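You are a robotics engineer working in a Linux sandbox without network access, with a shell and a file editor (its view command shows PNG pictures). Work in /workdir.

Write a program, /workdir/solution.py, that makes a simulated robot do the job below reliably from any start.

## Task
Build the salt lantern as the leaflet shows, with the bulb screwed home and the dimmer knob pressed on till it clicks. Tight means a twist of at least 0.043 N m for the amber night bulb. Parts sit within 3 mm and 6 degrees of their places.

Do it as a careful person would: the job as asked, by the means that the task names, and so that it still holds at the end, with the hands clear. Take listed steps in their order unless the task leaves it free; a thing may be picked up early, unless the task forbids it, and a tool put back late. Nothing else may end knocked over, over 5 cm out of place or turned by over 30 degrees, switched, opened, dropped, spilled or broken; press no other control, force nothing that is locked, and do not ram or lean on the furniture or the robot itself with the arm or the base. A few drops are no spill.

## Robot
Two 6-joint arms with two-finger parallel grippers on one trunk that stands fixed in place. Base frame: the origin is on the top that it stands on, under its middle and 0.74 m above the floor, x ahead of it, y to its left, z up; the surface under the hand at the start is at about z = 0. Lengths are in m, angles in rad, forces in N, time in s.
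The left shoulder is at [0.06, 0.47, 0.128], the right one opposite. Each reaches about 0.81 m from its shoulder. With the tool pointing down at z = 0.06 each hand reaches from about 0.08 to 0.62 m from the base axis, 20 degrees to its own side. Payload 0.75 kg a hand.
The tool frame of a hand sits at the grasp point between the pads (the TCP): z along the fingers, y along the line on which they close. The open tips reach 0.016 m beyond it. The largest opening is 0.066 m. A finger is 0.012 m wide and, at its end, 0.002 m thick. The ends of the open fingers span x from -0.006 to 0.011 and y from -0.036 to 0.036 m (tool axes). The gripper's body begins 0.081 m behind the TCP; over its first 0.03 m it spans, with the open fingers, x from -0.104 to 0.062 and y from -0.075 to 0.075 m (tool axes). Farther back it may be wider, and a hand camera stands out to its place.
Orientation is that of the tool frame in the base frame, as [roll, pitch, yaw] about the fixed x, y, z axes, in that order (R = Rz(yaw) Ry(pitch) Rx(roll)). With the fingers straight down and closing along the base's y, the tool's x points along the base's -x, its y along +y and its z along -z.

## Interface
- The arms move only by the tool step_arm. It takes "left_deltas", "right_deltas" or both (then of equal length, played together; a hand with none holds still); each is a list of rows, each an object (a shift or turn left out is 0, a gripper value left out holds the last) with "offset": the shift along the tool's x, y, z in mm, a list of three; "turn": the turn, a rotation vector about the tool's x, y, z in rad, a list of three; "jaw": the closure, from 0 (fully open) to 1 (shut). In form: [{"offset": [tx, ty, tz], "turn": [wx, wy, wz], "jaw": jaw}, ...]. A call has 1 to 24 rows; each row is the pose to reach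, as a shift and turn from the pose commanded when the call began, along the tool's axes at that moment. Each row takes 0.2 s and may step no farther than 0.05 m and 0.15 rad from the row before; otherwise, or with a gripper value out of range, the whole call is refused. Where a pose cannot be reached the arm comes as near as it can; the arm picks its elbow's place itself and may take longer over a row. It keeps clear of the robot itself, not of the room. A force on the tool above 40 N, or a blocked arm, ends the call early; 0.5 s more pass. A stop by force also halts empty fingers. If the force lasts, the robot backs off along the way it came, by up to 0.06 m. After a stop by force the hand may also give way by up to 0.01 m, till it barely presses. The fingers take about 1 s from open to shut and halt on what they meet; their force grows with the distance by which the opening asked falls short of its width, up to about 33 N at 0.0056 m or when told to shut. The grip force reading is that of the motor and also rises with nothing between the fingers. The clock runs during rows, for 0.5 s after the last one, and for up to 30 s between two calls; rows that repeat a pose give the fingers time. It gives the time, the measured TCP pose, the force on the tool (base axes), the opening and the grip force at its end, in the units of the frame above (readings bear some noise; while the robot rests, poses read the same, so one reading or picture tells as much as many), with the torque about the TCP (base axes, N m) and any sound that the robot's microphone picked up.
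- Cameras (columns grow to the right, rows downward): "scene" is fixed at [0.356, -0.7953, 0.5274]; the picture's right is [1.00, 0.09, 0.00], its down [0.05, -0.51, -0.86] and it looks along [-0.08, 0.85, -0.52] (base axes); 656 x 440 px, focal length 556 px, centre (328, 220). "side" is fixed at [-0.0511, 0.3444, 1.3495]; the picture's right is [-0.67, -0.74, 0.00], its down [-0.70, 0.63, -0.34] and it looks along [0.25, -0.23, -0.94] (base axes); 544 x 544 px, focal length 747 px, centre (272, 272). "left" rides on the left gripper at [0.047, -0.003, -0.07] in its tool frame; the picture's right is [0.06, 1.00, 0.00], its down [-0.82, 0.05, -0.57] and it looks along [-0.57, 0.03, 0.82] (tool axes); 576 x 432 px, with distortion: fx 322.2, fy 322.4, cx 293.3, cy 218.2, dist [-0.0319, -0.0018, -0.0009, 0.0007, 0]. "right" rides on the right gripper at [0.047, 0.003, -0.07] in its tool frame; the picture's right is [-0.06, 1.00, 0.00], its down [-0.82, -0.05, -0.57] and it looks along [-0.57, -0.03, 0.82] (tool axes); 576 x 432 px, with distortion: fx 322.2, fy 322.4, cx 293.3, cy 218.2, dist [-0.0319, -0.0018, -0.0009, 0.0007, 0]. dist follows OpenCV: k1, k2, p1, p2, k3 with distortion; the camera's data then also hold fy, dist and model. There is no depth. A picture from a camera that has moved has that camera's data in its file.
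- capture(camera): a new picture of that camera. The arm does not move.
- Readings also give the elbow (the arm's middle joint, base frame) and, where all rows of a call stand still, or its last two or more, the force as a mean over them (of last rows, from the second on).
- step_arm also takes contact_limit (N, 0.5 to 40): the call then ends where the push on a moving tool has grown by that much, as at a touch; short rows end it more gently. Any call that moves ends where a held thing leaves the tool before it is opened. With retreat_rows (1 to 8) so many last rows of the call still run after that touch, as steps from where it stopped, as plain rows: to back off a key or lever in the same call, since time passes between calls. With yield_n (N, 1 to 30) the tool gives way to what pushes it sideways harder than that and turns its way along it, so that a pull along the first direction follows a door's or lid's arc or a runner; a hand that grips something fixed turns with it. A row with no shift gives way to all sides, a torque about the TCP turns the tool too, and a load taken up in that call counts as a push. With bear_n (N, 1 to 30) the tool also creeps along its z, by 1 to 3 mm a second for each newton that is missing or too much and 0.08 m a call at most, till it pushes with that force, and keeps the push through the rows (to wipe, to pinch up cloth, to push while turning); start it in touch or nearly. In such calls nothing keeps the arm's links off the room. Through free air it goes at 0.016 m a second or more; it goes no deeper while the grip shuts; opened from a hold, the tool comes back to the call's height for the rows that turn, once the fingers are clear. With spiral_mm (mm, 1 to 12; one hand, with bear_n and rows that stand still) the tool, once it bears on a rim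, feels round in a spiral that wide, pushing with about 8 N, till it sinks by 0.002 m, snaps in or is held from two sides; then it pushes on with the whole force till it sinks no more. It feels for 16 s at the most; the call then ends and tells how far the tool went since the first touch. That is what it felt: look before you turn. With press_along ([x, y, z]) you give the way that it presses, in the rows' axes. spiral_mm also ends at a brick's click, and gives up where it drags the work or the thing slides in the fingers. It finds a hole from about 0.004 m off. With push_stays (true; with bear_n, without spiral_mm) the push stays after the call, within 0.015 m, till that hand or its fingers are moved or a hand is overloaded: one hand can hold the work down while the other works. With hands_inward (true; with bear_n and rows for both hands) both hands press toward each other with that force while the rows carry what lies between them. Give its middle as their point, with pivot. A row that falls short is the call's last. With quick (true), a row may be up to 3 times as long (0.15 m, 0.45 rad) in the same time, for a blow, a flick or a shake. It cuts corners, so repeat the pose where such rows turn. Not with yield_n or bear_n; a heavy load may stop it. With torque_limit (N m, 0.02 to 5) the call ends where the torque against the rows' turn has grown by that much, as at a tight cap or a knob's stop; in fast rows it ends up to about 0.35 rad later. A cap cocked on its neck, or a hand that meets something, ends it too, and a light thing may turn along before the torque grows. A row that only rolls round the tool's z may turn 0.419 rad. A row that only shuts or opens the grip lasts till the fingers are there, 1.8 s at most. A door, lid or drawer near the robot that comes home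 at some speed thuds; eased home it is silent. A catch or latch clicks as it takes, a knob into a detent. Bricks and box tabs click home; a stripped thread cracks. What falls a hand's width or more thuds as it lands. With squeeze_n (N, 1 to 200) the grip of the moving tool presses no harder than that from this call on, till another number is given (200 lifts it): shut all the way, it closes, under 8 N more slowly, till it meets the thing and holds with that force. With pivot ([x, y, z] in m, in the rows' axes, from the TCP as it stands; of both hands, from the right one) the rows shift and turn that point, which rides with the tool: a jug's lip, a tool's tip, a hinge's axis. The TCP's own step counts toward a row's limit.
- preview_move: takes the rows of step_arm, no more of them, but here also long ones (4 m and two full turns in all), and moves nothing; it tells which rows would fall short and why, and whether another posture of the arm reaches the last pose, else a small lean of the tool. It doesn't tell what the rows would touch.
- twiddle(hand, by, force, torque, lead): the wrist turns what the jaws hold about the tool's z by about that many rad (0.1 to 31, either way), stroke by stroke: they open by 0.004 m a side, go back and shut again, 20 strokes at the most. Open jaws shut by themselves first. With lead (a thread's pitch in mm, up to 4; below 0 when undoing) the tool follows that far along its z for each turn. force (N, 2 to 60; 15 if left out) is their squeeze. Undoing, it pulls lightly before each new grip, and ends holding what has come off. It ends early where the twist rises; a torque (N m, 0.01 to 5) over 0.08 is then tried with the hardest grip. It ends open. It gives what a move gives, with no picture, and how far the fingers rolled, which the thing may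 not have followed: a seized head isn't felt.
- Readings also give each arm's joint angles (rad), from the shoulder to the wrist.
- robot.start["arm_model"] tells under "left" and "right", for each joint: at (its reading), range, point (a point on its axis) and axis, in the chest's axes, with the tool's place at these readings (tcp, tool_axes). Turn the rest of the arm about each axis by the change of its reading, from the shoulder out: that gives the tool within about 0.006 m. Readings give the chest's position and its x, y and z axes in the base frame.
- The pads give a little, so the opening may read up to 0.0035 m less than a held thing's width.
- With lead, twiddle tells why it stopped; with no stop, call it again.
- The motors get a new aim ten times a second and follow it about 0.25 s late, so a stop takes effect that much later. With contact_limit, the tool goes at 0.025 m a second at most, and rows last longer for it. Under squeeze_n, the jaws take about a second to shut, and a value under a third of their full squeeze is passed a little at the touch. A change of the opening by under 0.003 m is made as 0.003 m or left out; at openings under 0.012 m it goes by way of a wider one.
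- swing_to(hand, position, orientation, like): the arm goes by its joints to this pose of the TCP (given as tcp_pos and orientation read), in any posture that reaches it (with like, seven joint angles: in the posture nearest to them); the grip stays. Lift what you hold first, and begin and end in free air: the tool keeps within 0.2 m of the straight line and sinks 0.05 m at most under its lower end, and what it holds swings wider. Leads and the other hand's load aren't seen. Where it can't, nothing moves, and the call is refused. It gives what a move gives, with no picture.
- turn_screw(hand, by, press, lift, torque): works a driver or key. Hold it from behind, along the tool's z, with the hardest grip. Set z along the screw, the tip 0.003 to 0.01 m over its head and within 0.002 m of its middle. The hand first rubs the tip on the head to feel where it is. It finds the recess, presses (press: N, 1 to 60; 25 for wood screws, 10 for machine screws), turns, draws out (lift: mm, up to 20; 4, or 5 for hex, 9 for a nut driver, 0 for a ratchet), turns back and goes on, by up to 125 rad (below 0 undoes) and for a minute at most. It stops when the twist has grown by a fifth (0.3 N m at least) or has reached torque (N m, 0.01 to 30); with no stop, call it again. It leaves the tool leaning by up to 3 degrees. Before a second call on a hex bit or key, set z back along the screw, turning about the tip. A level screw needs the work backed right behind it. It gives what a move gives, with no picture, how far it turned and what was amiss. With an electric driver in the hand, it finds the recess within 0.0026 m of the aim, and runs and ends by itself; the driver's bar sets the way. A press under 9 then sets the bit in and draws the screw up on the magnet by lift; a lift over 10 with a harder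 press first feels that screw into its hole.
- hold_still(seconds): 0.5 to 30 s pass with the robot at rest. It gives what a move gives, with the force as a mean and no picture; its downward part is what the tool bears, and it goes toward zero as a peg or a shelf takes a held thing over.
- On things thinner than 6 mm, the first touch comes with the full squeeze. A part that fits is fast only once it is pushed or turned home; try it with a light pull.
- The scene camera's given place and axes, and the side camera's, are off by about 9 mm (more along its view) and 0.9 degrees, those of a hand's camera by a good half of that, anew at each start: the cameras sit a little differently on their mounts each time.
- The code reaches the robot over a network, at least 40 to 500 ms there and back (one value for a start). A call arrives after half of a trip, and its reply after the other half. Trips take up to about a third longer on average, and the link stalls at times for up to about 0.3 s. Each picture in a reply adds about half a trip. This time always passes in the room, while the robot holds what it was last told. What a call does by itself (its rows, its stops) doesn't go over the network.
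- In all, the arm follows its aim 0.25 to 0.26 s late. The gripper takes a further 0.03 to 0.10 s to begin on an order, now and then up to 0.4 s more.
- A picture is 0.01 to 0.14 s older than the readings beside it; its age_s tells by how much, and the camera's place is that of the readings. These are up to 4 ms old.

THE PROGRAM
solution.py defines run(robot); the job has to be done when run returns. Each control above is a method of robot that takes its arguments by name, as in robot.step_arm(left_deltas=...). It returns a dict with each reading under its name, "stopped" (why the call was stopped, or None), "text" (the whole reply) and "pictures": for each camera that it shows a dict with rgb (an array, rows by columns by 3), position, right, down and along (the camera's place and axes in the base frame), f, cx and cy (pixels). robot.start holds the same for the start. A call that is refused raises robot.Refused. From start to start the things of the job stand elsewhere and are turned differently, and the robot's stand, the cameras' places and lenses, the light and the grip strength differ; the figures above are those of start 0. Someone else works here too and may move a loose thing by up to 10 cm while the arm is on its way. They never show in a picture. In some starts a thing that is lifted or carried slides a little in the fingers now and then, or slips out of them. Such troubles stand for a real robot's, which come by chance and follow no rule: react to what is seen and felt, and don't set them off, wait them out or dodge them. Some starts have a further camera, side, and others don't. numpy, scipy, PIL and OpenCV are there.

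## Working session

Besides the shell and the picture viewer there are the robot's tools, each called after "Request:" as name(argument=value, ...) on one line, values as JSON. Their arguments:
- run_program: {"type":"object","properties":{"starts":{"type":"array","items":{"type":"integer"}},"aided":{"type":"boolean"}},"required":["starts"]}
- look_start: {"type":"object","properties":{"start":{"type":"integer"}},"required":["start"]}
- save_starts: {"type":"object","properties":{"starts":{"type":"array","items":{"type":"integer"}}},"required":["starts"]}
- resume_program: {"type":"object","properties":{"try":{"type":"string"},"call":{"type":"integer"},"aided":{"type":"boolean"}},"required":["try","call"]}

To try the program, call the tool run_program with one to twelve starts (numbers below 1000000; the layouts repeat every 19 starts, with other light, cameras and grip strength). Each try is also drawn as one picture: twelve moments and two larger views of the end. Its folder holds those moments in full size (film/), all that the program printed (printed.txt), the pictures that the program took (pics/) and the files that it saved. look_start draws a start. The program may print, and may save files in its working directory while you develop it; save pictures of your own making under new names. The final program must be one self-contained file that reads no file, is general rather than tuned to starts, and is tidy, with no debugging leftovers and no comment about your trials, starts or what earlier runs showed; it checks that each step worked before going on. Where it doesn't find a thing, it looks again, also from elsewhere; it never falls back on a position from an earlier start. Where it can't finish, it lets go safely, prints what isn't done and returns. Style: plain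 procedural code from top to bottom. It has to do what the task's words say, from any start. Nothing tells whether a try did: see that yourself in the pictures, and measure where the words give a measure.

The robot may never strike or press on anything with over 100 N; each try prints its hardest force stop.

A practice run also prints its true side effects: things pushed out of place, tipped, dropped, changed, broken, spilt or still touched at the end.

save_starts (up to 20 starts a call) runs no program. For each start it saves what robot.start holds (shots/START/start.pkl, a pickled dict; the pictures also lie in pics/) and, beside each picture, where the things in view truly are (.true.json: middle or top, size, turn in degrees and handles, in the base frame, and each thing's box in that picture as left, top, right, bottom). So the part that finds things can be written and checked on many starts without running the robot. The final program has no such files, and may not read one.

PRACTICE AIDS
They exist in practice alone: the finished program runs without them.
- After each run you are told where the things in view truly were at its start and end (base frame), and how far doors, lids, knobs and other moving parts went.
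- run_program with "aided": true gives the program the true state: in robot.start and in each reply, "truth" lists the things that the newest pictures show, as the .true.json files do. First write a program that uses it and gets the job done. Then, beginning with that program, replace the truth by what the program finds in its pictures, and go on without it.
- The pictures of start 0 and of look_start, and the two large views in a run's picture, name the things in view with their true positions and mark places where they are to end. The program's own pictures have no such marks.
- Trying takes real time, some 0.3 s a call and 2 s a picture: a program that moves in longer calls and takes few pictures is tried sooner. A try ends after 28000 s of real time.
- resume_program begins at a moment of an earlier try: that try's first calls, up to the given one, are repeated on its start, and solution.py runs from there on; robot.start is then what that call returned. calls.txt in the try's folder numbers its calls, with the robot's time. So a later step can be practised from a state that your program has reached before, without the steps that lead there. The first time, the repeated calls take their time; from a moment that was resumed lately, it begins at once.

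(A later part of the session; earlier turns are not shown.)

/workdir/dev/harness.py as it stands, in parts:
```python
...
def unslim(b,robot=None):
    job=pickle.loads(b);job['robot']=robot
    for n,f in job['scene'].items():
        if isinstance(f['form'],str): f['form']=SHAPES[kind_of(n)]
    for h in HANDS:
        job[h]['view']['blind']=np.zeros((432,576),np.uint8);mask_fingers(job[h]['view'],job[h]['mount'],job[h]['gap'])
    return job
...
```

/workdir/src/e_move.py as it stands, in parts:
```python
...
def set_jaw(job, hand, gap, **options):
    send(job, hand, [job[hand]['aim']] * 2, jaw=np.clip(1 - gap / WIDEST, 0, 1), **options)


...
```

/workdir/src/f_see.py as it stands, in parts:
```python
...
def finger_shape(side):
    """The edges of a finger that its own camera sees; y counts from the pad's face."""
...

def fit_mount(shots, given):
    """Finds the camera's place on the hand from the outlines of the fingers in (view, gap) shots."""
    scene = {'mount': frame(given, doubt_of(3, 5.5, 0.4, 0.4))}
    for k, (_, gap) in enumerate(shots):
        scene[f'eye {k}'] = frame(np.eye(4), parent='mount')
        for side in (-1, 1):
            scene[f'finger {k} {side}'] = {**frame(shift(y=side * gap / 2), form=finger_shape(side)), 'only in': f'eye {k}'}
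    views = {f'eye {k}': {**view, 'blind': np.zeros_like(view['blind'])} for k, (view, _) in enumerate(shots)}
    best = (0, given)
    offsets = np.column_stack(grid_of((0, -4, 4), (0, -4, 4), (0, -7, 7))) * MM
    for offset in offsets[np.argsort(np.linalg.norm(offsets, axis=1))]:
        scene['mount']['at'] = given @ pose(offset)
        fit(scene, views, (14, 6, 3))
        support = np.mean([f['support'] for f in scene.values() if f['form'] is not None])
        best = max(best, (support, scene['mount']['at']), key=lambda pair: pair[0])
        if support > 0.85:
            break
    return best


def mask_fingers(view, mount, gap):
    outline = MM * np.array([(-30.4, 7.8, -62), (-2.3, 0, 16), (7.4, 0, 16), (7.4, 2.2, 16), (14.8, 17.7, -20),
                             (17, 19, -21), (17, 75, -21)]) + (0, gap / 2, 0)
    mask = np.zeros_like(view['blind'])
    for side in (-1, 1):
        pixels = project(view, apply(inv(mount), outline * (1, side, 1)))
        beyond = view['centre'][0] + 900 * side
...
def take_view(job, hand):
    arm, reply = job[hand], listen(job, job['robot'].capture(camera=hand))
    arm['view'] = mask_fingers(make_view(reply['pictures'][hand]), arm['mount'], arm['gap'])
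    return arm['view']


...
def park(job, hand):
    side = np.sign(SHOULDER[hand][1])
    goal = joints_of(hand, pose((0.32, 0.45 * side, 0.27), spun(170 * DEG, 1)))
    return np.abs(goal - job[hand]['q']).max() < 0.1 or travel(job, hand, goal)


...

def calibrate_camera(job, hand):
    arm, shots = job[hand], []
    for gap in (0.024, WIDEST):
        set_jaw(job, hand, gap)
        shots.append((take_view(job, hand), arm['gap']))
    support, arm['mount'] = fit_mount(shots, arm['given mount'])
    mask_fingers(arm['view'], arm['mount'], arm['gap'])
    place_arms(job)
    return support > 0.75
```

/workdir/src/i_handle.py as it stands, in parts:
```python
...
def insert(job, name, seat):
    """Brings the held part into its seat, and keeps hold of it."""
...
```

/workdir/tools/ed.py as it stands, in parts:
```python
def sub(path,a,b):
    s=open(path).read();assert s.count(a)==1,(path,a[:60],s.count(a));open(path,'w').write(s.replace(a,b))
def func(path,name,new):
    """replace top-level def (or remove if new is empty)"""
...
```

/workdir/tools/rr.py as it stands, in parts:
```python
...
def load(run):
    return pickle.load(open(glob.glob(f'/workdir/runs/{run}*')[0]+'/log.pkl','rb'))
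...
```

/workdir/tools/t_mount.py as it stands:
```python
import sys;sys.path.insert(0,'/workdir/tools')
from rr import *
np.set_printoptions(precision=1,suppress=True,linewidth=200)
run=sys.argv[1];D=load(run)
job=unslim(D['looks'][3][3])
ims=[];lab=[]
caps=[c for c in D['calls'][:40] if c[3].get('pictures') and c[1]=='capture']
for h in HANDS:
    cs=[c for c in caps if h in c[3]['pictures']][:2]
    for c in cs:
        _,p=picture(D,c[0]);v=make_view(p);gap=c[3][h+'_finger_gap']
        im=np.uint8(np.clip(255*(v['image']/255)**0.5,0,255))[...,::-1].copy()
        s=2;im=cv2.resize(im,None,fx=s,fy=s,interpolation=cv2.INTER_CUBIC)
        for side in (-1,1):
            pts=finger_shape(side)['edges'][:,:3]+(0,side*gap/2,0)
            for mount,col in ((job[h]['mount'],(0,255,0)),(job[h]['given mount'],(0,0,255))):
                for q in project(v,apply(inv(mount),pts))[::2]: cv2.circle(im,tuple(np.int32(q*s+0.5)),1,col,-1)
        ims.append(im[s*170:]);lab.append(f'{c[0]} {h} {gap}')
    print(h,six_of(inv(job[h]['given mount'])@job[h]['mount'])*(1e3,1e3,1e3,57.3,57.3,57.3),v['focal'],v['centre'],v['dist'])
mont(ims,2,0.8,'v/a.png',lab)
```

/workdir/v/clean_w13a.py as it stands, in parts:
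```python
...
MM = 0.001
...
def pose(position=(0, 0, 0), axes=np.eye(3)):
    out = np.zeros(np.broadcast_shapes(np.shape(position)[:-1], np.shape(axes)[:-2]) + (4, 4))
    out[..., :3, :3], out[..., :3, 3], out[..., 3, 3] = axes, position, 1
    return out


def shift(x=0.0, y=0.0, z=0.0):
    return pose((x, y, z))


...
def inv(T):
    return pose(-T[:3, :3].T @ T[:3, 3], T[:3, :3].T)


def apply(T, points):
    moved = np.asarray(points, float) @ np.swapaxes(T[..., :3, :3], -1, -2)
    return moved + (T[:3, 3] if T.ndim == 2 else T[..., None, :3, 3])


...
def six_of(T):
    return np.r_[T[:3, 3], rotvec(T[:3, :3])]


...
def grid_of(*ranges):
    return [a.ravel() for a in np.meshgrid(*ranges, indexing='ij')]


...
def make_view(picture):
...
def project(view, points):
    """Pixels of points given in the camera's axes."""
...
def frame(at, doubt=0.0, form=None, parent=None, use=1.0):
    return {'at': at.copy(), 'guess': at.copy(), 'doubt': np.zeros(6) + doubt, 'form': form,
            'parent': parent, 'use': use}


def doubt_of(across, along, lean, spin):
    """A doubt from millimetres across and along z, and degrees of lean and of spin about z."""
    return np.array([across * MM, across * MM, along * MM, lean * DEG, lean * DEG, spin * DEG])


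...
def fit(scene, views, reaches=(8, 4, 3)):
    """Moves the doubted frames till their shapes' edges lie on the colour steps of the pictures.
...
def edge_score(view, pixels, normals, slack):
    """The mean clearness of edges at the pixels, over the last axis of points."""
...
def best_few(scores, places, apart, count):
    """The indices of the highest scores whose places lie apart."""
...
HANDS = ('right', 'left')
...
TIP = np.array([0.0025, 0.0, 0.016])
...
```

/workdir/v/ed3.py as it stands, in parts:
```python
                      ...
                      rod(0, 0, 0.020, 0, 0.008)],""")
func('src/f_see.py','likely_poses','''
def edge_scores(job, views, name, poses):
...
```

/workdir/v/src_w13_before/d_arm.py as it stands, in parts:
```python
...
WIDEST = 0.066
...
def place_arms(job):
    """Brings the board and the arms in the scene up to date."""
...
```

View /workdir/v/a.png

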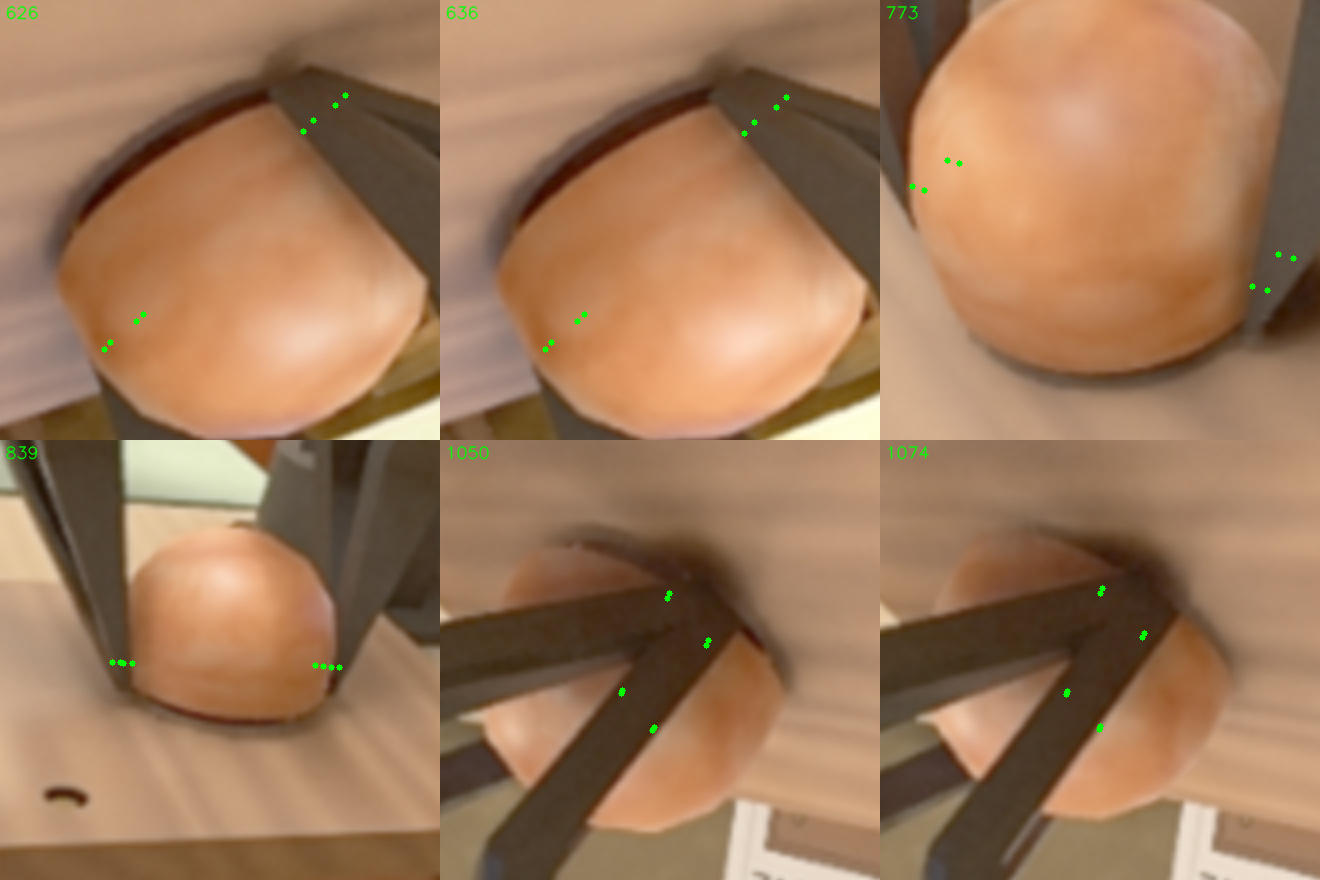

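```bash
cd /workdir; python3 - <<'EOF'
import re
s=open('tools/t_mount.py').read()
s=s.replace("gap=c[3][h+'_finger_gap']","gap=[d for d in D['calls'] if d[0]<c[0] and h+'_finger_gap' in d[3]][-1][3][h+'_finger_gap']")
open('tools/t_mount.py','w').write(s)
EOF
python3 tools/t_mount.py 045_start228; sed -n 1,60p src/g_find.py
```

```text
right [ 0.9  2.7 16.4 -0.7  0.5  0.2] [322.2 322.4] [292.8 217.7] [-0. -0. -0.  0.  0.]
left [-1.5  1.6 -3.7  0.5 -0.1 -0.7] [322.2 322.4] [292.8 217.7] [-0. -0. -0.  0.  0.]
# ---------------------------------------------------------------- finding the loose parts

LOOSE = ('dome', 'reflector', 'bulb', 'knob')
LYING = shift(-0.030, 0, 0.013) @ turn(y=np.pi / 2)
RESTS = {'knob': [shift(), shift(z=0.016) @ turn(x=np.pi), shift(-0.008, 0, 0.0129) @ turn(y=np.pi / 2)],
         'reflector': [shift(), shift(z=0.012) @ turn(x=np.pi)], 'bulb': [LYING],
         'dome': [shift(), shift(z=0.0425) @ turn(x=np.pi)],
         'post': [shift()] + [shift(-0.060, 0, 0.013) @ turn(y=np.pi / 2) @ turn(z=k * np.pi / 2) for k in range(4)],
         'tile': [shift(), shift(-0.050, 0, 0.006) @ turn(y=np.pi / 2)],
         'roof': [shift(), shift(z=ROOF_HIGH) @ turn(x=np.pi)]}
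TABLE = (-0.02, 0.66, -0.58, 0.45)


def loose_marks(name):
    """The outline of a part from above, over the place where it rests."""
    if name == 'bulb':
        side = [(z - 0.030, r) for r, z in BULB_GLASS]
        return pit(side + [(x, -y) for x, y in reversed(side)], 0.013, 3 * MM)
    rings = {'dome': [(0.018, 0.027, 40)], 'knob': [(0.016, 0.0125, 24)],
             'reflector': [(0.012, 0.026, 40), (0.012, 0.022, 20), (0.004, 0.011, 20)]}[name]
    return np.vstack([circle(0, 0, *ring) for ring in rings])


def patch_of(view, camera, name, at):
    """A mask of a round part's patch in the picture."""
    pixels = project(view, apply(inv(camera) @ at, SHAPES[name]['turned'][0][0]))
    mask = np.zeros_like(view['blind'])
    return cv2.fillConvexPoly(mask, cv2.convexHull(np.int32(np.rint(np.clip(pixels, -999, 999)))), 1)


def hue_share(view, camera, name, at):
    """The share of a part's patch in the picture that has its colour (salmon for the dome, else yellow) or glares."""
    inside = (cv2.erode(patch_of(view, camera, name, at), None) > 0) & (view['blind'] == 0)
    red, green, blue = np.log(view['image'][inside] + 6).T
    if not len(red):
        return 0.0
    salmon = (red - green > 0.28) & (green - blue < 1.6 * (red - green))
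    return np.mean(salmon if name == 'dome' else (green - blue > 0.42) & ~salmon | (green > np.log(235)))


def level_at(job, point):
    """The height of what lies under a point, and how far the point is inside the mat's edge."""
    scene = job['scene']
    if 'plinth' in scene:
        x, y, _ = apply(inv(world_of(scene, 'plinth')), point)
        if abs(x) < 0.082 and abs(y + 0.018) < 0.1:
            return MAT_TOP + PLINTH_HIGH, 1.0
    x, y, _ = apply(inv(scene['board']['at']), point)
    inside = min(0.140 - abs(x), 0.420 - abs(y))
    return MAT_TOP * (inside > 0), inside


def resting(job, name, at):
    """A pose found for a part, set down on what lies under it, and the doubt about that."""
    middle = apply(at, (0, 0, 0.030 if name == 'bulb' else 0))
    level, inside = level_at(job, middle)
    astride = -0.025 < inside < 0.008
    if name == 'bulb':
        return (flat(*middle[:2], level, np.arctan2(at[1, 2], at[0, 2])) @ LYING,
                np.array([(3 if astride else 0.7) * MM, 5 * MM, 5 * MM, 15 * DEG, (8 if astride else 2) * DEG, 0]))
```

View /workdir/v/a.png

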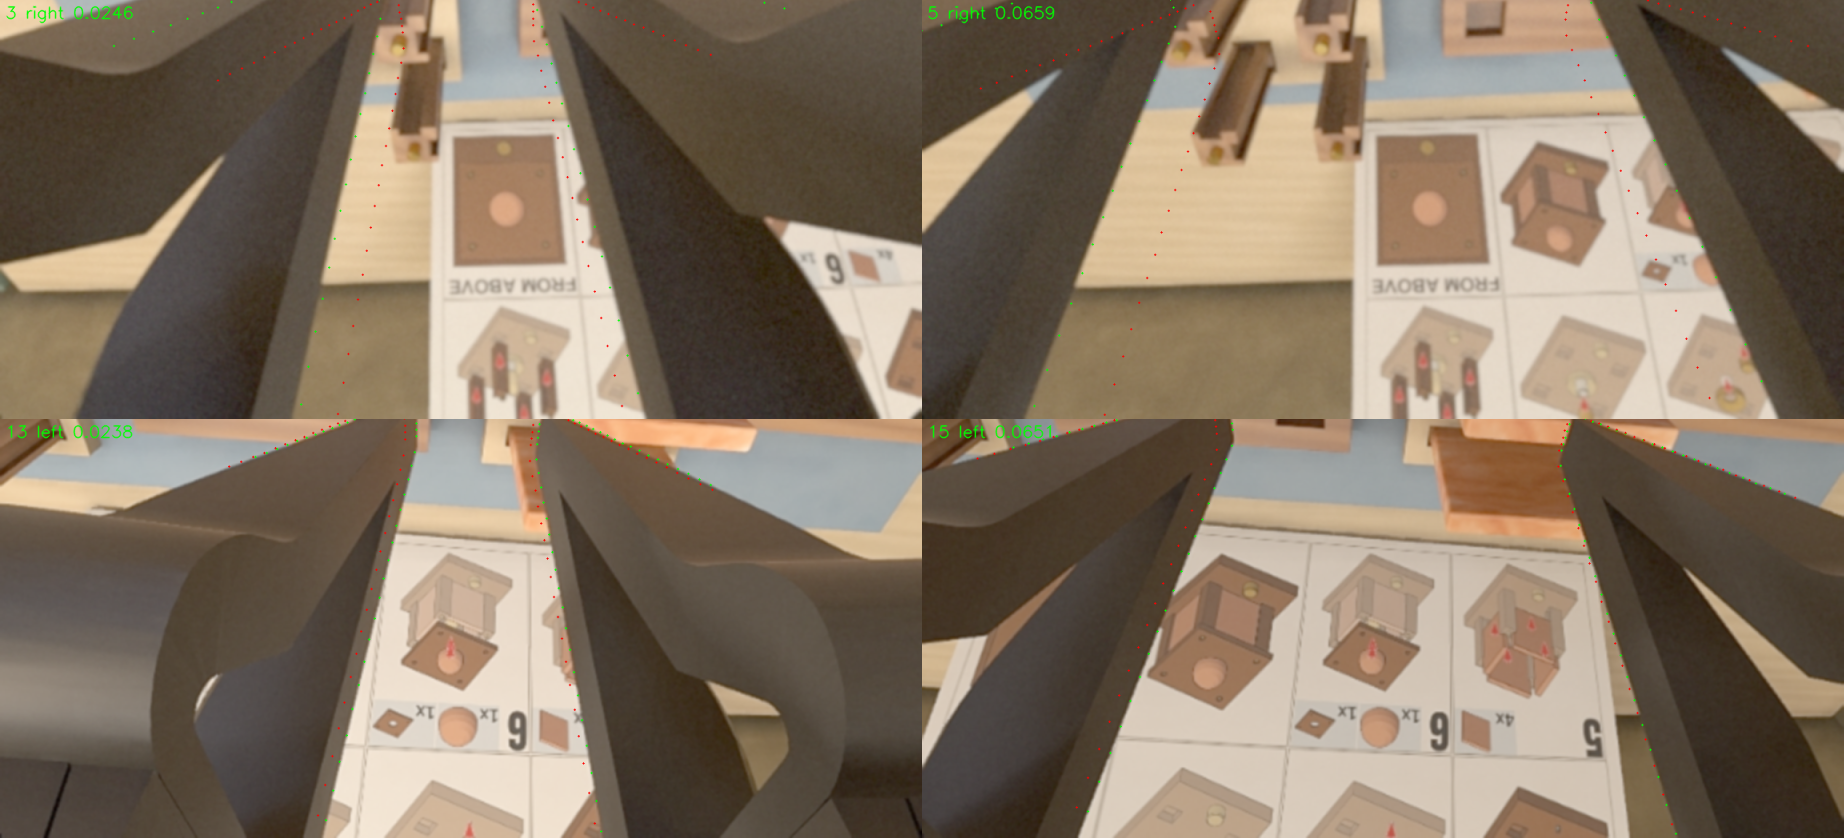

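```bash
cd /workdir; sed -i 's/im\[s\*170:\]/im[s*60:s*300]/; s/cv2.circle(im,tuple(np.int32(q\*s+0.5)),1,col,-1)/cv2.circle(im,tuple(np.int32(q*s+0.5)),2,col,-1)/' tools/t_mount.py; python3 tools/t_mount.py 045_start228; grep -n "calibrate_camera" -B8 -A12 src/g_*.py | sed -n 1,80p
```

```text
right [ 0.9  2.7 16.4 -0.7  0.5  0.2] [322.2 322.4] [292.8 217.7] [-0. -0. -0.  0.  0.]
left [-1.5  1.6 -3.7  0.5 -0.1 -0.7] [322.2 322.4] [292.8 217.7] [-0. -0. -0.  0.  0.]
src/g_find.py-180-    return found >= 2
src/g_find.py-181-
src/g_find.py-182-
src/g_find.py-183-def survey(job):
src/g_find.py-184-    """Calibrates the cameras and finds the board, the leaflet, the plinth and the loose parts."""
src/g_find.py-185-    scene = job['scene']
src/g_find.py-186-    for hand in HANDS:
src/g_find.py-187-        renew_aim(job, hand)
src/g_find.py:188:        if not calibrate_camera(job, hand):
src/g_find.py-189-            park(job, hand)
src/g_find.py:190:            calibrate_camera(job, hand)
src/g_find.py-191-    park(job, 'left')
src/g_find.py-192-    avoid = []
src/g_find.py-193-    for y in (-0.1, -0.05, -0.18, 0.0, -0.1):
src/g_find.py-194-        if find_board(job, 'right', job['right']['view']):
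src/g_find.py-195-            break
src/g_find.py-196-        go_to_look(job, 'right', patch(0.22, 0.44, y - 0.1, y + 0.1), (0.38, 0.34), np.array([80, 70]) * DEG, avoid=avoid)
src/g_find.py-197-        take_view(job, 'right')
src/g_find.py-198-        place_arms(job)
src/g_find.py-199-        avoid.append(world_of(scene, 'right eye')[:3, 3])
src/g_find.py-200-    demand('board' in scene, 'the board is not to be found')
src/g_find.py-201-    put(job, 'leaflet', shift(0.160), 0.0)
src/g_find.py-202-    scene['leaflet'].update(use=0, margin=0.005, form=leaflet_shape(0.33))
```

View /workdir/v/a.png

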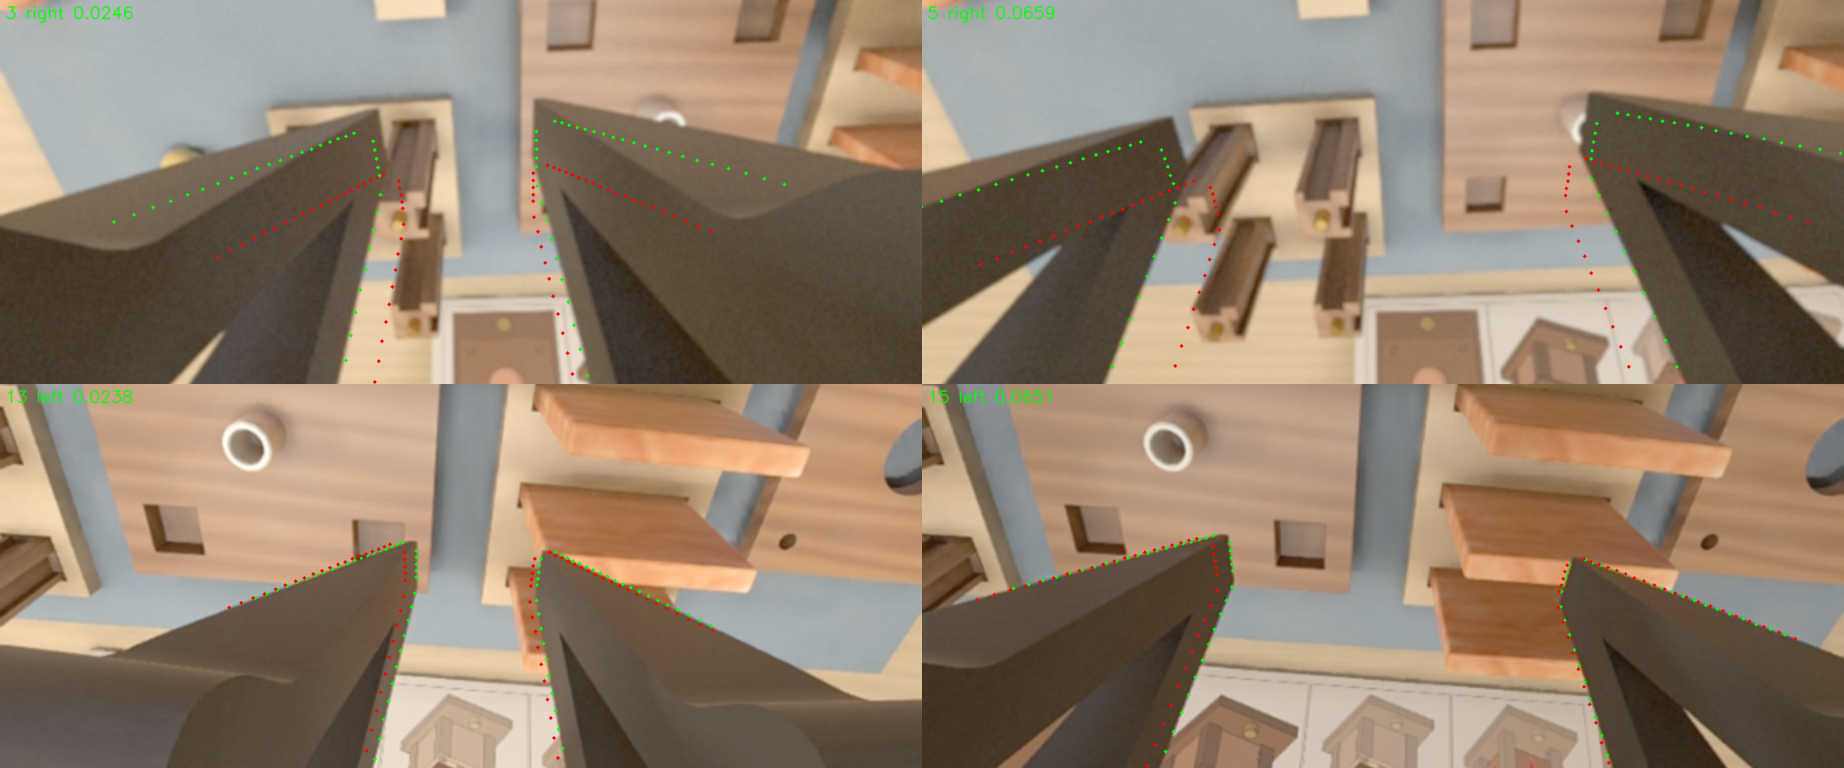

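```bash
cd /workdir; cat tools/ed.py; cat src/a_math.py | sed -n 1,94p; ls runs | sed 's/_start.*//' | uniq -c | tail -30; cat runs/044_start228/pics/003_right.json; ls runs/044_start228 runs/044_start228/pics | head -30
```

```text
def sub(path,a,b):
    s=open(path).read();assert s.count(a)==1,(path,a[:60],s.count(a));open(path,'w').write(s.replace(a,b))
def func(path,name,new):
    """replace top-level def (or remove if new is empty)"""
    import re
    s=open(path).read();m=re.search(r'^def '+name+r'\(.*?(?=^\S|\Z)',s,re.S|re.M) if False else None
    lines=s.split('\n');i=[k for k,l in enumerate(lines) if l.startswith(f'def {name}(')];assert len(i)==1,(path,name,i);i=i[0];j=i+1
    while j<len(lines) and(lines[j]=='' or lines[j][0]==' '): j+=1
    out=lines[:i]+(new.strip('\n').split('\n')+['',''] if new.strip() else [])+lines[j:]
    open(path,'w').write('\n'.join(out).rstrip('\n')+'\n')
from itertools import product

import numpy as np
import cv2
from scipy.spatial.transform import Rotation

MM = 0.001
DEG = np.pi / 180
UP = np.array([0.0, 0.0, 1.0])


class Setback(Exception):
    """A check has failed; the step is to be taken up again."""


def demand(condition, complaint):
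    if not condition:
        raise Setback(complaint)


# ---------------------------------------------------------------- poses (4 x 4 matrices)

def unit(v):
    v = np.asarray(v, float)
    return v / (np.linalg.norm(v, axis=-1, keepdims=True) + 1e-12)


def wrap(angle, period=2 * np.pi):
    return (angle + period / 2) % period - period / 2


def rot(vector):
    return cv2.Rodrigues(np.asarray(vector, float))[0]


def rotvec(matrix):
    return Rotation.from_matrix(matrix).as_rotvec()


def spun(angle, axis):
    """Rotation matrices about the x, y or z axis (0, 1, 2)."""
    out = np.zeros(np.shape(angle) + (3, 3))
    i, j = (axis + 1) % 3, (axis + 2) % 3
    out[..., axis, axis] = 1
    out[..., i, i] = out[..., j, j] = np.cos(angle)
    out[..., j, i], out[..., i, j] = np.sin(angle), -np.sin(angle)
    return out


def pose(position=(0, 0, 0), axes=np.eye(3)):
    out = np.zeros(np.broadcast_shapes(np.shape(position)[:-1], np.shape(axes)[:-2]) + (4, 4))
    out[..., :3, :3], out[..., :3, 3], out[..., 3, 3] = axes, position, 1
    return out


def shift(x=0.0, y=0.0, z=0.0):
    return pose((x, y, z))


def turn(x=0.0, y=0.0, z=0.0):
    return pose(axes=rot((x, y, z)))


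def flat(x, y, z, yaw=0.0):
    return pose(np.stack(np.broadcast_arrays(x, y, z), -1), spun(yaw, 2))


def inv(T):
    return pose(-T[:3, :3].T @ T[:3, 3], T[:3, :3].T)


def apply(T, points):
    moved = np.asarray(points, float) @ np.swapaxes(T[..., :3, :3], -1, -2)
    return moved + (T[:3, 3] if T.ndim == 2 else T[..., None, :3, 3])


def nudge(six):
    return pose(six[:3], rot(six[3:]))


def six_of(T):
    return np.r_[T[:3, 3], rotvec(T[:3, :3])]


def yaw_of(T):
    return np.arctan2(T[1, 0], T[0, 0])


def blend(A, B, part):
    return A @ nudge(six_of(inv(A) @ B) * part)


def grid_of(*ranges):
    return [a.ravel() for a in np.meshgrid(*ranges, indexing='ij')]
      1 016
      1 017
      3 018
      3 019
      4 020
      5 021
     12 022
     10 023
     12 024
      1 025
      1 026
      1 027
      1 028
      1 029
      1 030
      1 031
      1 032
     12 033
      1 034
      1 035
      1 036
     12 037
      1 038
     12 039
     12 040
      1 041
      1 042
      1 043
     12 044
      2 045
{"position": [0.2274, -0.0839, 0.3493], "right": [0.0568, 0.9982, -0.0206], "down": [0.8229, -0.0351, 0.5671], "along": [0.5655, -0.0492, -0.8233], "f": 322.2, "cx": 293.3, "cy": 218.2, "fy": 322.4, "dist": [-0.0319, -0.0018, -0.0009, 0.0007, 0], "model": "radial", "age_s": 0.038}runs/044_start228:
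calls.txt
film
film.png
pics
printed.txt
solution.py

runs/044_start228/pics:
000_left.json
000_left.png
000_right.json
000_right.png
000_scene.json
000_scene.png
000_side.json
000_side.png
003_right.json
003_right.png
005_right.json
005_right.png
009_right.json
009_right.png
011_right.json
011_right.png
015_left.json
015_left.png
017_left.json
017_left.png
022_right.json
```

```bash
cd /workdir; cp -r src v/src_w13a; python3 - <<'EOF'
import sys;sys.path.insert(0,'tools')
from ed import *
func('src/f_see.py','fit_mount','''
def fit_mount(shots, given):
    """Finds the camera's place on the hand from the outlines of the fingers in (view, gap) shots. Gives the share of
    these outlines that was found, and the place."""
    scene, views = {'mount': frame(given, doubt_of(4, 8, 0.4, 0.4))}, {}
    steps = np.arange(-15, 16, 1.5) * MM
    offsets, scores = np.column_stack(grid_of(steps, steps, 2 * steps)), 0
    for k, (view, gap) in enumerate(shots):
        scene[f'eye {k}'] = frame(np.eye(4), parent='mount')
        view = views[f'eye {k}'] = {**view, 'blind': np.zeros_like(view['blind'])}
        for side in (-1, 1):
            form, at = finger_shape(side), shift(y=side * gap / 2)
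            scene[f'finger {k} {side}'] = {**frame(at, form=form), 'only in': f'eye {k}'}
            rows = form['edges'][::3]
            pixels, beside = (project(view, apply(inv(given) @ at, rows[:, :3] + along * rows[:, 3:6]) - offsets[:, None])
                              for along in (0, 0.1 * MM))
            scores += edge_score(view, pixels, (beside - pixels)[..., ::-1] * (1, -1), 9)
    tries = []
    for i in best_few(scores, offsets, 0.004, 12):
        scene['mount']['at'] = given @ pose(offsets[i])
        fit(scene, views, (14, 6, 3))
        tries.append((np.mean([f['support'] for f in scene.values() if f['form'] is not None]), scene['mount']['at']))
        if tries[-1][0] > 0.9:
            break
    return max(tries, key=lambda pair: pair[0])
''')
EOF
cat > tools/t_mounts.py <<'EOF'
import sys;sys.path.insert(0,'/workdir/tools')
from rr import *
import lib,json,os,time
from multiprocessing import Pool
O=lib.load(sorted(glob.glob('/workdir/v/src_w13a/[a-z]_*.py')))
np.set_printoptions(precision=1,suppress=True,linewidth=200)
J=unslim(load('045_start228')['looks'][3][3]);G={h:J[h]['given mount'] for h in HANDS}
def one(d):
    out=[]
    for h in HANDS:
        fs=sorted(glob.glob(f'{d}/pics/*_{h}.png'))[1:3]
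        shots=[]
        for f,gap in zip(fs,(0.0242,0.0655)):
            p=json.load(open(f[:-3]+'json'));p['rgb']=cv2.imread(f)[...,::-1].copy();shots.append((make_view(p),gap))
        t=time.time();s,m=fit_mount(shots,G[h]);t=time.time()-t
        s0,m0=O.fit_mount(shots,G[h])
        dif=np.linalg.norm(apply(inv(m),TIP)-apply(inv(m0),TIP))*1e3
        out.append(f"{os.path.basename(d)} {h:5} old {s0:.2f} new {s:.2f} {six_of(inv(G[h])@m)*(1e3,1e3,1e3,57.3,57.3,57.3)} dtip {dif:.1f} {t:.1f}s")
    return out
if __name__=='__main__':
    ds=sorted(sum([glob.glob(f'/workdir/runs/{r}_*') for r in sys.argv[1:]],[]))
    with Pool(4) as P:
        for o in P.imap(one,ds): print(*o,sep='\n')
EOF
nproc; time python3 tools/t_mounts.py 022 023 024 033 037 039 040 044 > v/mounts.txt; wc -l v/mounts.txt; sort -k6,6n v/mounts.txt | head -14; echo; sort -k4,4n v/mounts.txt | head -8; echo; awk '{print $(NF-1), $0}' v/mounts.txt | sort -rn | head -6
```

```text
2
188 v/mounts.txt
039_start209 left  old 0.83 new 0.83 [-3.2 -0.8 12.3  0.4  0.5 -0.2] dtip 0.0 1.1s
022_start31 right old 0.86 new 0.85 [-0.9 -2.2 13.5 -0.2  0.  -0.3] dtip 0.0 1.3s
023_start31 right old 0.85 new 0.85 [-0.9 -2.2 13.5 -0.2  0.  -0.3] dtip 0.0 1.1s
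037_start112 right old 0.84 new 0.85 [-2.9  3.4  3.7 -0.2 -0.7  0.1] dtip 0.0 1.2s
040_start216 right old 0.49 new 0.87 [ 0.6  8.2  6.7 -0.2  0.1 -0.4] dtip 7.0 1.1s
022_start39 right old 0.88 new 0.88 [-1.2 -1.5 -2.3 -0.3 -0.1 -1. ] dtip 0.0 1.3s
037_start113 left  old 0.87 new 0.88 [-4.2  1.2  5.6 -0.7  0.6 -0.2] dtip 0.0 1.2s
033_start104 right old 0.88 new 0.90 [-1.   0.1  1.1 -0.1  0.1 -0.2] dtip 0.0 1.1s
040_start212 left  old 0.90 new 0.90 [-1.6 -0.7 11.3 -0.2  0.3 -0.4] dtip 0.0 0.6s
044_start232 right old 0.91 new 0.91 [ 0.7  3.2  3.2  0.3 -0.  -0. ] dtip 0.0 0.7s
022_start37 right old 0.92 new 0.92 [-1.4 -0.6 -1.   0.1  0.3 -0.4] dtip 0.0 0.7s
024_start37 right old 0.92 new 0.92 [-1.3 -0.6 -1.   0.1  0.2 -0.4] dtip 0.0 0.7s
033_start103 right old 0.92 new 0.92 [ 0.1  3.8 -1.8 -0.  -0.1 -0.1] dtip 0.0 0.7s
037_start128 right old 0.90 new 0.92 [ 4.3  2.4  1.9 -0.  -0.4  0. ] dtip 0.0 0.7s

044_start228 right old 0.33 new 0.96 [ 1.4  8.  12.5 -0.1  0.1 -0.2] dtip 13.3 0.7s
024_start21 left  old 0.36 new 0.95 [ 0.4  7.4 11.8  0.1  0.1 -0.1] dtip 3.0 0.7s
037_start116 left  old 0.45 new 0.99 [-9.3 -6.1 -1.8  0.1 -0.1  0.1] dtip 13.1 0.6s
044_start229 right old 0.46 new 0.96 [ 0.3  6.7  9.9  0.5 -0.2 -0.2] dtip 4.1 0.6s
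040_start216 right old 0.49 new 0.87 [ 0.6  8.2  6.7 -0.2  0.1 -0.4] dtip 7.0 1.1s
037_start119 left  old 0.61 new 1.00 [-1.5  7.3  6.4 -0.4  0.6 -0.2] dtip 0.6 0.7s
033_start103 left  old 0.64 new 0.99 [-7.4  5.6  6.   0.2 -0.3 -0.2] dtip 7.1 0.6s
023_start42 right old 0.72 new 0.97 [ 8.7 -1.6 -8.3 -0.   0.1 -0.7] dtip 2.1 0.6s

13.3 044_start228 right old 0.33 new 0.96 [ 1.4  8.  12.5 -0.1  0.1 -0.2] dtip 13.3 0.7s
13.1 037_start116 left  old 0.45 new 0.99 [-9.3 -6.1 -1.8  0.1 -0.1  0.1] dtip 13.1 0.6s
7.1 033_start103 left  old 0.64 new 0.99 [-7.4  5.6  6.   0.2 -0.3 -0.2] dtip 7.1 0.6s
7.0 040_start216 right old 0.49 new 0.87 [ 0.6  8.2  6.7 -0.2  0.1 -0.4] dtip 7.0 1.1s
4.1 044_start229 right old 0.46 new 0.96 [ 0.3  6.7  9.9  0.5 -0.2 -0.2] dtip 4.1 0.6s
3.0 024_start21 left  old 0.36 new 0.95 [ 0.4  7.4 11.8  0.1  0.1 -0.1] dtip 3.0 0.7s
real	0m48.158s
user	1m29.120s
sys	0m3.494s
```

```bash
cd /workdir; python3 - <<'EOF'
import sys;sys.path.insert(0,'tools')
from ed import *
func('src/f_see.py','calibrate_camera','''
def calibrate_camera(job, hand):
    """Finds the camera's place on the hand; if the fingers do not stand out well, once more over other ground."""
    arm, tries = job[hand], []
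    for _ in range(2):
        shots = []
        for gap in (0.024, WIDEST):
            set_jaw(job, hand, gap)
            shots.append((take_view(job, hand), arm['gap']))
        tries.append(fit_mount(shots, arm['given mount']))
        support, arm['mount'] = max(tries, key=lambda pair: pair[0])
        mask_fingers(arm['view'], arm['mount'], arm['gap'])
        place_arms(job)
        if support > 0.75:
            break
        park(job, hand)
''')
sub('src/g_find.py','''        if not calibrate_camera(job, hand):
            park(job, hand)
            calibrate_camera(job, hand)
''','''        calibrate_camera(job, hand)
''')
EOF
cat dev/harness.py; cat dev/res*.py 2>/dev/null | head -60; ls dev; cat runs/044_start234/printed.txt | head -20; sed -n 95,162p src/d_arm.py; sed -n 1,110p src/e_move.py | grep -n "def obstacles" -A45
```

```text
import pickle,time,traceback,copy,os,sys
np.set_printoptions(precision=1,suppress=True,linewidth=200)
DEV={'n':0,'calls':[],'looks':[],'marks':{},'log':[],'t0':time.time()}
SIX=np.array([1e3,1e3,1e3,1/DEG,1/DEG,1/DEG])
def log(*a):
    DEV['log'].append(f"[{DEV['n']}] "+' '.join(f'{x:.2f}' if isinstance(x,(float,np.floating)) else str(x) for x in a))
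def slim(job):
    j={k:v for k,v in job.items() if k not in('robot','reply')}
    for h in HANDS: j[h]={**j[h],'view':{k:v for k,v in j[h]['view'].items() if k in('focal','centre','dist')}}
    j['scene']={n:{**f,'form':'kit' if f['form'] is SHAPES.get(kind_of(n),0) else f['form']} for n,f in j['scene'].items()}
    return pickle.dumps(j)
def unslim(b,robot=None):
    job=pickle.loads(b);job['robot']=robot
    for n,f in job['scene'].items():
        if isinstance(f['form'],str): f['form']=SHAPES[kind_of(n)]
    for h in HANDS:
        job[h]['view']['blind']=np.zeros((432,576),np.uint8);mask_fingers(job[h]['view'],job[h]['mount'],job[h]['gap'])
    return job
class Proxy:
    def __init__(s,r): s.r=r;s.start=r.start;s.Refused=r.Refused
    def __getattr__(s,name):
        def call(**kw):
            try: out=getattr(s.r,name)(**kw)
            except s.Refused as e: log('REFUSED',name,e);raise
            DEV['n']+=1
            keep={k:v for k,v in out.items() if k!='pictures'};keep['pictures']={c:{k:v for k,v in p.items() if k!='rgb'} for c,p in out.get('pictures',{}).items()}
            for c,p in out.get('pictures',{}).items(): keep['pictures'][c]['png']=cv2.imencode('.png',np.asarray(p['rgb']),[cv2.IMWRITE_PNG_COMPRESSION,1])[1]
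            DEV['calls'].append((DEV['n'],name,kw,keep))
            if out.get('truth'): DEV['truth']=out['truth']
            if name!='capture':
                extra=[l for l in out['text'].split('\n') if not l.startswith(('time:','left_','right_','chest ','left joints allow','right joints allow','stops so far','head pan')) and l.strip()]
                if extra or out['stopped']: log('SAYS',name,out['stopped'],' | '.join(extra)[:400])
            return out
        return call
def mark(job,label):
    DEV['marks'][label]=(DEV['n'],slim(job));log('MARK',label,'cpu',time.process_time(),'wall',time.time()-DEV['t0'])
def resume(robot,run,label):
    n,b=pickle.load(open(f'/workdir/runs/{run}/marks.pkl','rb'))[label];job=unslim(b,robot);DEV['n']=n
    job['reply']=robot.start;job.setdefault('put off',[])
    return job
_look=look
def look(job,*hands):
    before=slim(job);views=_look(job,*hands);DEV['looks'].append((DEV['n'],hands,before,slim(job)))
    job['located']=all(job[h]['located'] for h in hands);log('look',hands,[job[h]['located'] for h in hands],' '.join(f"{n.replace(' ','')}:{f['support']:.2f}/{f['count']}" for n,f in job['scene'].items() if f.get('count',0)>=12 and(f['support']<0.8 or n in('board','plinth') or f['parent'] in HANDS)))
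    return views
_correct=correct_fix
def correct_fix(job,hand,seen,spread):
    d=six_of(inv(over_board(job['fix'],hand,job[hand]['q']))@seen)*SIX;ok=_correct(job,hand,seen,spread)
    if not ok or DEV.get('verbose'): log('fix',hand,ok,d.round(2).tolist())
    return ok
_run=globals().get('run')
def run(robot):
    try: (globals().get('experiment') or _run)(Proxy(robot))
    except SystemExit: pass
    except Exception: log(traceback.format_exc());print(traceback.format_exc()[-700:])
    finally:
        log('END cpu',time.process_time())
        open('log.txt','w').write('\n'.join(DEV['log'])+'\n');pickle.dump(DEV['marks'],open('marks.pkl','wb'))
        pickle.dump({k:DEV[k] for k in('calls','looks')},open('log.pkl','wb'))
def say_truth(word):
    log('   truth',[(t['centre'],t['yaw'],t['tilt']) for t in DEV.get('truth',[]) if word in t['name']])
def experiment(robot):
    job=resume(robot,RUN,LABEL)
    globals()['new_job']=lambda r:job;globals()['survey']=lambda j:None
    _run(robot)
common.py
d1.py
drop.py
e1.py
e10.py
e11.py
e2.py
e3.py
e4.py
e5.py
e6.py
e7.py
e8.py
e9.py
full.py
harness.py
lay.py
res.py
Setback: the tile slipped out of the fingers.
Setback: the tile seems to lie where the hands cannot take it.
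Setback: the tile seems to lie where the hands cannot take it.
Setback: the tile seems to lie where the hands cannot take it.
Setback: the tile seems to lie where the hands cannot take it.
Setback: the tile seems to lie where the hands cannot take it.
Setback: the tile seems to lie where the hands cannot take it.
Setback: the tile seems to lie where the hands cannot take it.
Setback: the tile seems to lie where the hands cannot take it.
Setback: the tile seems to lie where the hands cannot take it.
Setback: the tile seems to lie where the hands cannot take it.
Not done: tile, tile, roof, dome.
    job['spread'][local, local] += (1 - keep ** 2) * LOCAL_DOUBT ** 2
    arm['seen at'] = arm['q']


def tool_doubt(job, hand):
    slopes = fix_slopes(job['fix'], hand, job[hand]['q'])
    return np.sqrt(np.diag(slopes @ job['spread'] @ slopes.T))


def correct_fix(job, hand, seen, spread):
    """Takes in a sighting of the tool's pose over the board, unless it is too far from what was expected."""
    noise = 3 * spread + np.diag(doubt_of(0.15, 0.15, 0.06, 0.06) ** 2)
    fix, q = job['fix'], job[hand]['q']
    for _ in range(3):
        slopes = fix_slopes(fix, hand, q)
        news = six_of(inv(over_board(fix, hand, q)) @ seen) + slopes @ (fix - job['fix'])
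        weight = np.linalg.inv(slopes @ job['spread'] @ slopes.T + noise)
        gain = job['spread'] @ slopes.T @ weight
        fix = job['fix'] + gain @ news
    surprise = news @ weight @ news
    if surprise < 60:
        job['fix'], job['spread'] = fix, job['spread'] - gain @ slopes @ job['spread']
    return surprise < 60


# ---------------------------------------------------------------- the arms' bulk

FINGER_BALLS = MM * np.array([(-1, 2, 14, 2.5), (6, 2, 14, 2.5), (-3, 5, 2, 5), (7, 5, 2, 5), (-7, 9, -12, 7.5),
                              (8, 9, -12, 7.5), (-11, 13, -28, 10), (8, 13, -28, 10), (-16, 18, -48, 13),
                              (8, 18, -48, 13), (-22, 24, -70, 16), (8, 24, -70, 16), (-15, 8, -24, 5.5),
                              (-20, 10, -36, 6.5), (-25, 12, -49, 7)])
BODY_BALLS = MM * np.array([(x, y, -97, 18) for x in (-28, 0, 28) for y in (-58, -29, 0, 29, 58)]
                           + [(50, -12, -82, 18), (50, 12, -82, 18), (-88, 0, -110, 29), (-58, 0, -115, 26),
                              (0, 0, -135, 45), (0, 0, -170, 42), (0, 0, -200, 42)])


def hand_balls(*gaps):
    """Balls (x, y, z, radius in the tool's axes) that fill the gripper's body, and the fingers at these openings."""
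    fingers = [(FINGER_BALLS + (0, gap / 2, 0, 0)) * (1, side, 1, 1) for gap in gaps for side in (1, -1)]
    return np.vstack([*fingers, BODY_BALLS])


def hand_shape(gap):
    steps = MM * np.array([(2, 3, 15, 7, 2, 16), (0, 7, 28, 14, -14, 2), (-2, 13, 40, 22, -38, -14),
                           (-5, 23, 62, 38, -81, -38)])
    fingers = [block(x, side * (gap / 2 + y), *rest) for x, y, *rest in steps for side in (-1, 1)]
    return shape(solids=fingers + [block(0, 0, 0.090, 0.150, -0.115, -0.081), block(0.050, 0, 0.036, 0.056, -0.100, -0.064),
                                   block(-0.075, 0, 0.076, 0.050, -0.138, -0.086), rod(0, 0, 0.045, -0.240, -0.115)])


def limb(start, end, radius):
    along = unit(end - start)
    across = unit(np.cross(along, (0.1, 0.9, 0.3)))
    return frame(pose(start, np.column_stack([across, np.cross(along, across), along])), use=0,
                 form=shape(solids=[rod(0, 0, radius, -radius, np.linalg.norm(end - start) + radius)]))


def place_arms(job):
    """Brings the board and the arms in the scene up to date."""
    scene = job['scene']
    if 'board' in scene:
        scene['board']['at'] = flat(job['fix'][48], job['fix'][49], 0.0, job['fix'][50])
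    for hand in HANDS:
        elbow, wrist, tool = true_links(job['fix'], hand, job[hand]['q'])
        scene[hand] = frame(tool, form=hand_shape(job[hand]['gap']), use=0)
        scene[hand + ' eye'] = frame(job[hand]['mount'], parent=hand)
        scene[hand + ' forearm'] = limb(elbow, wrist, 0.04)
        scene[hand + ' upper arm'] = limb(SHOULDER[hand], elbow, 0.05)
```

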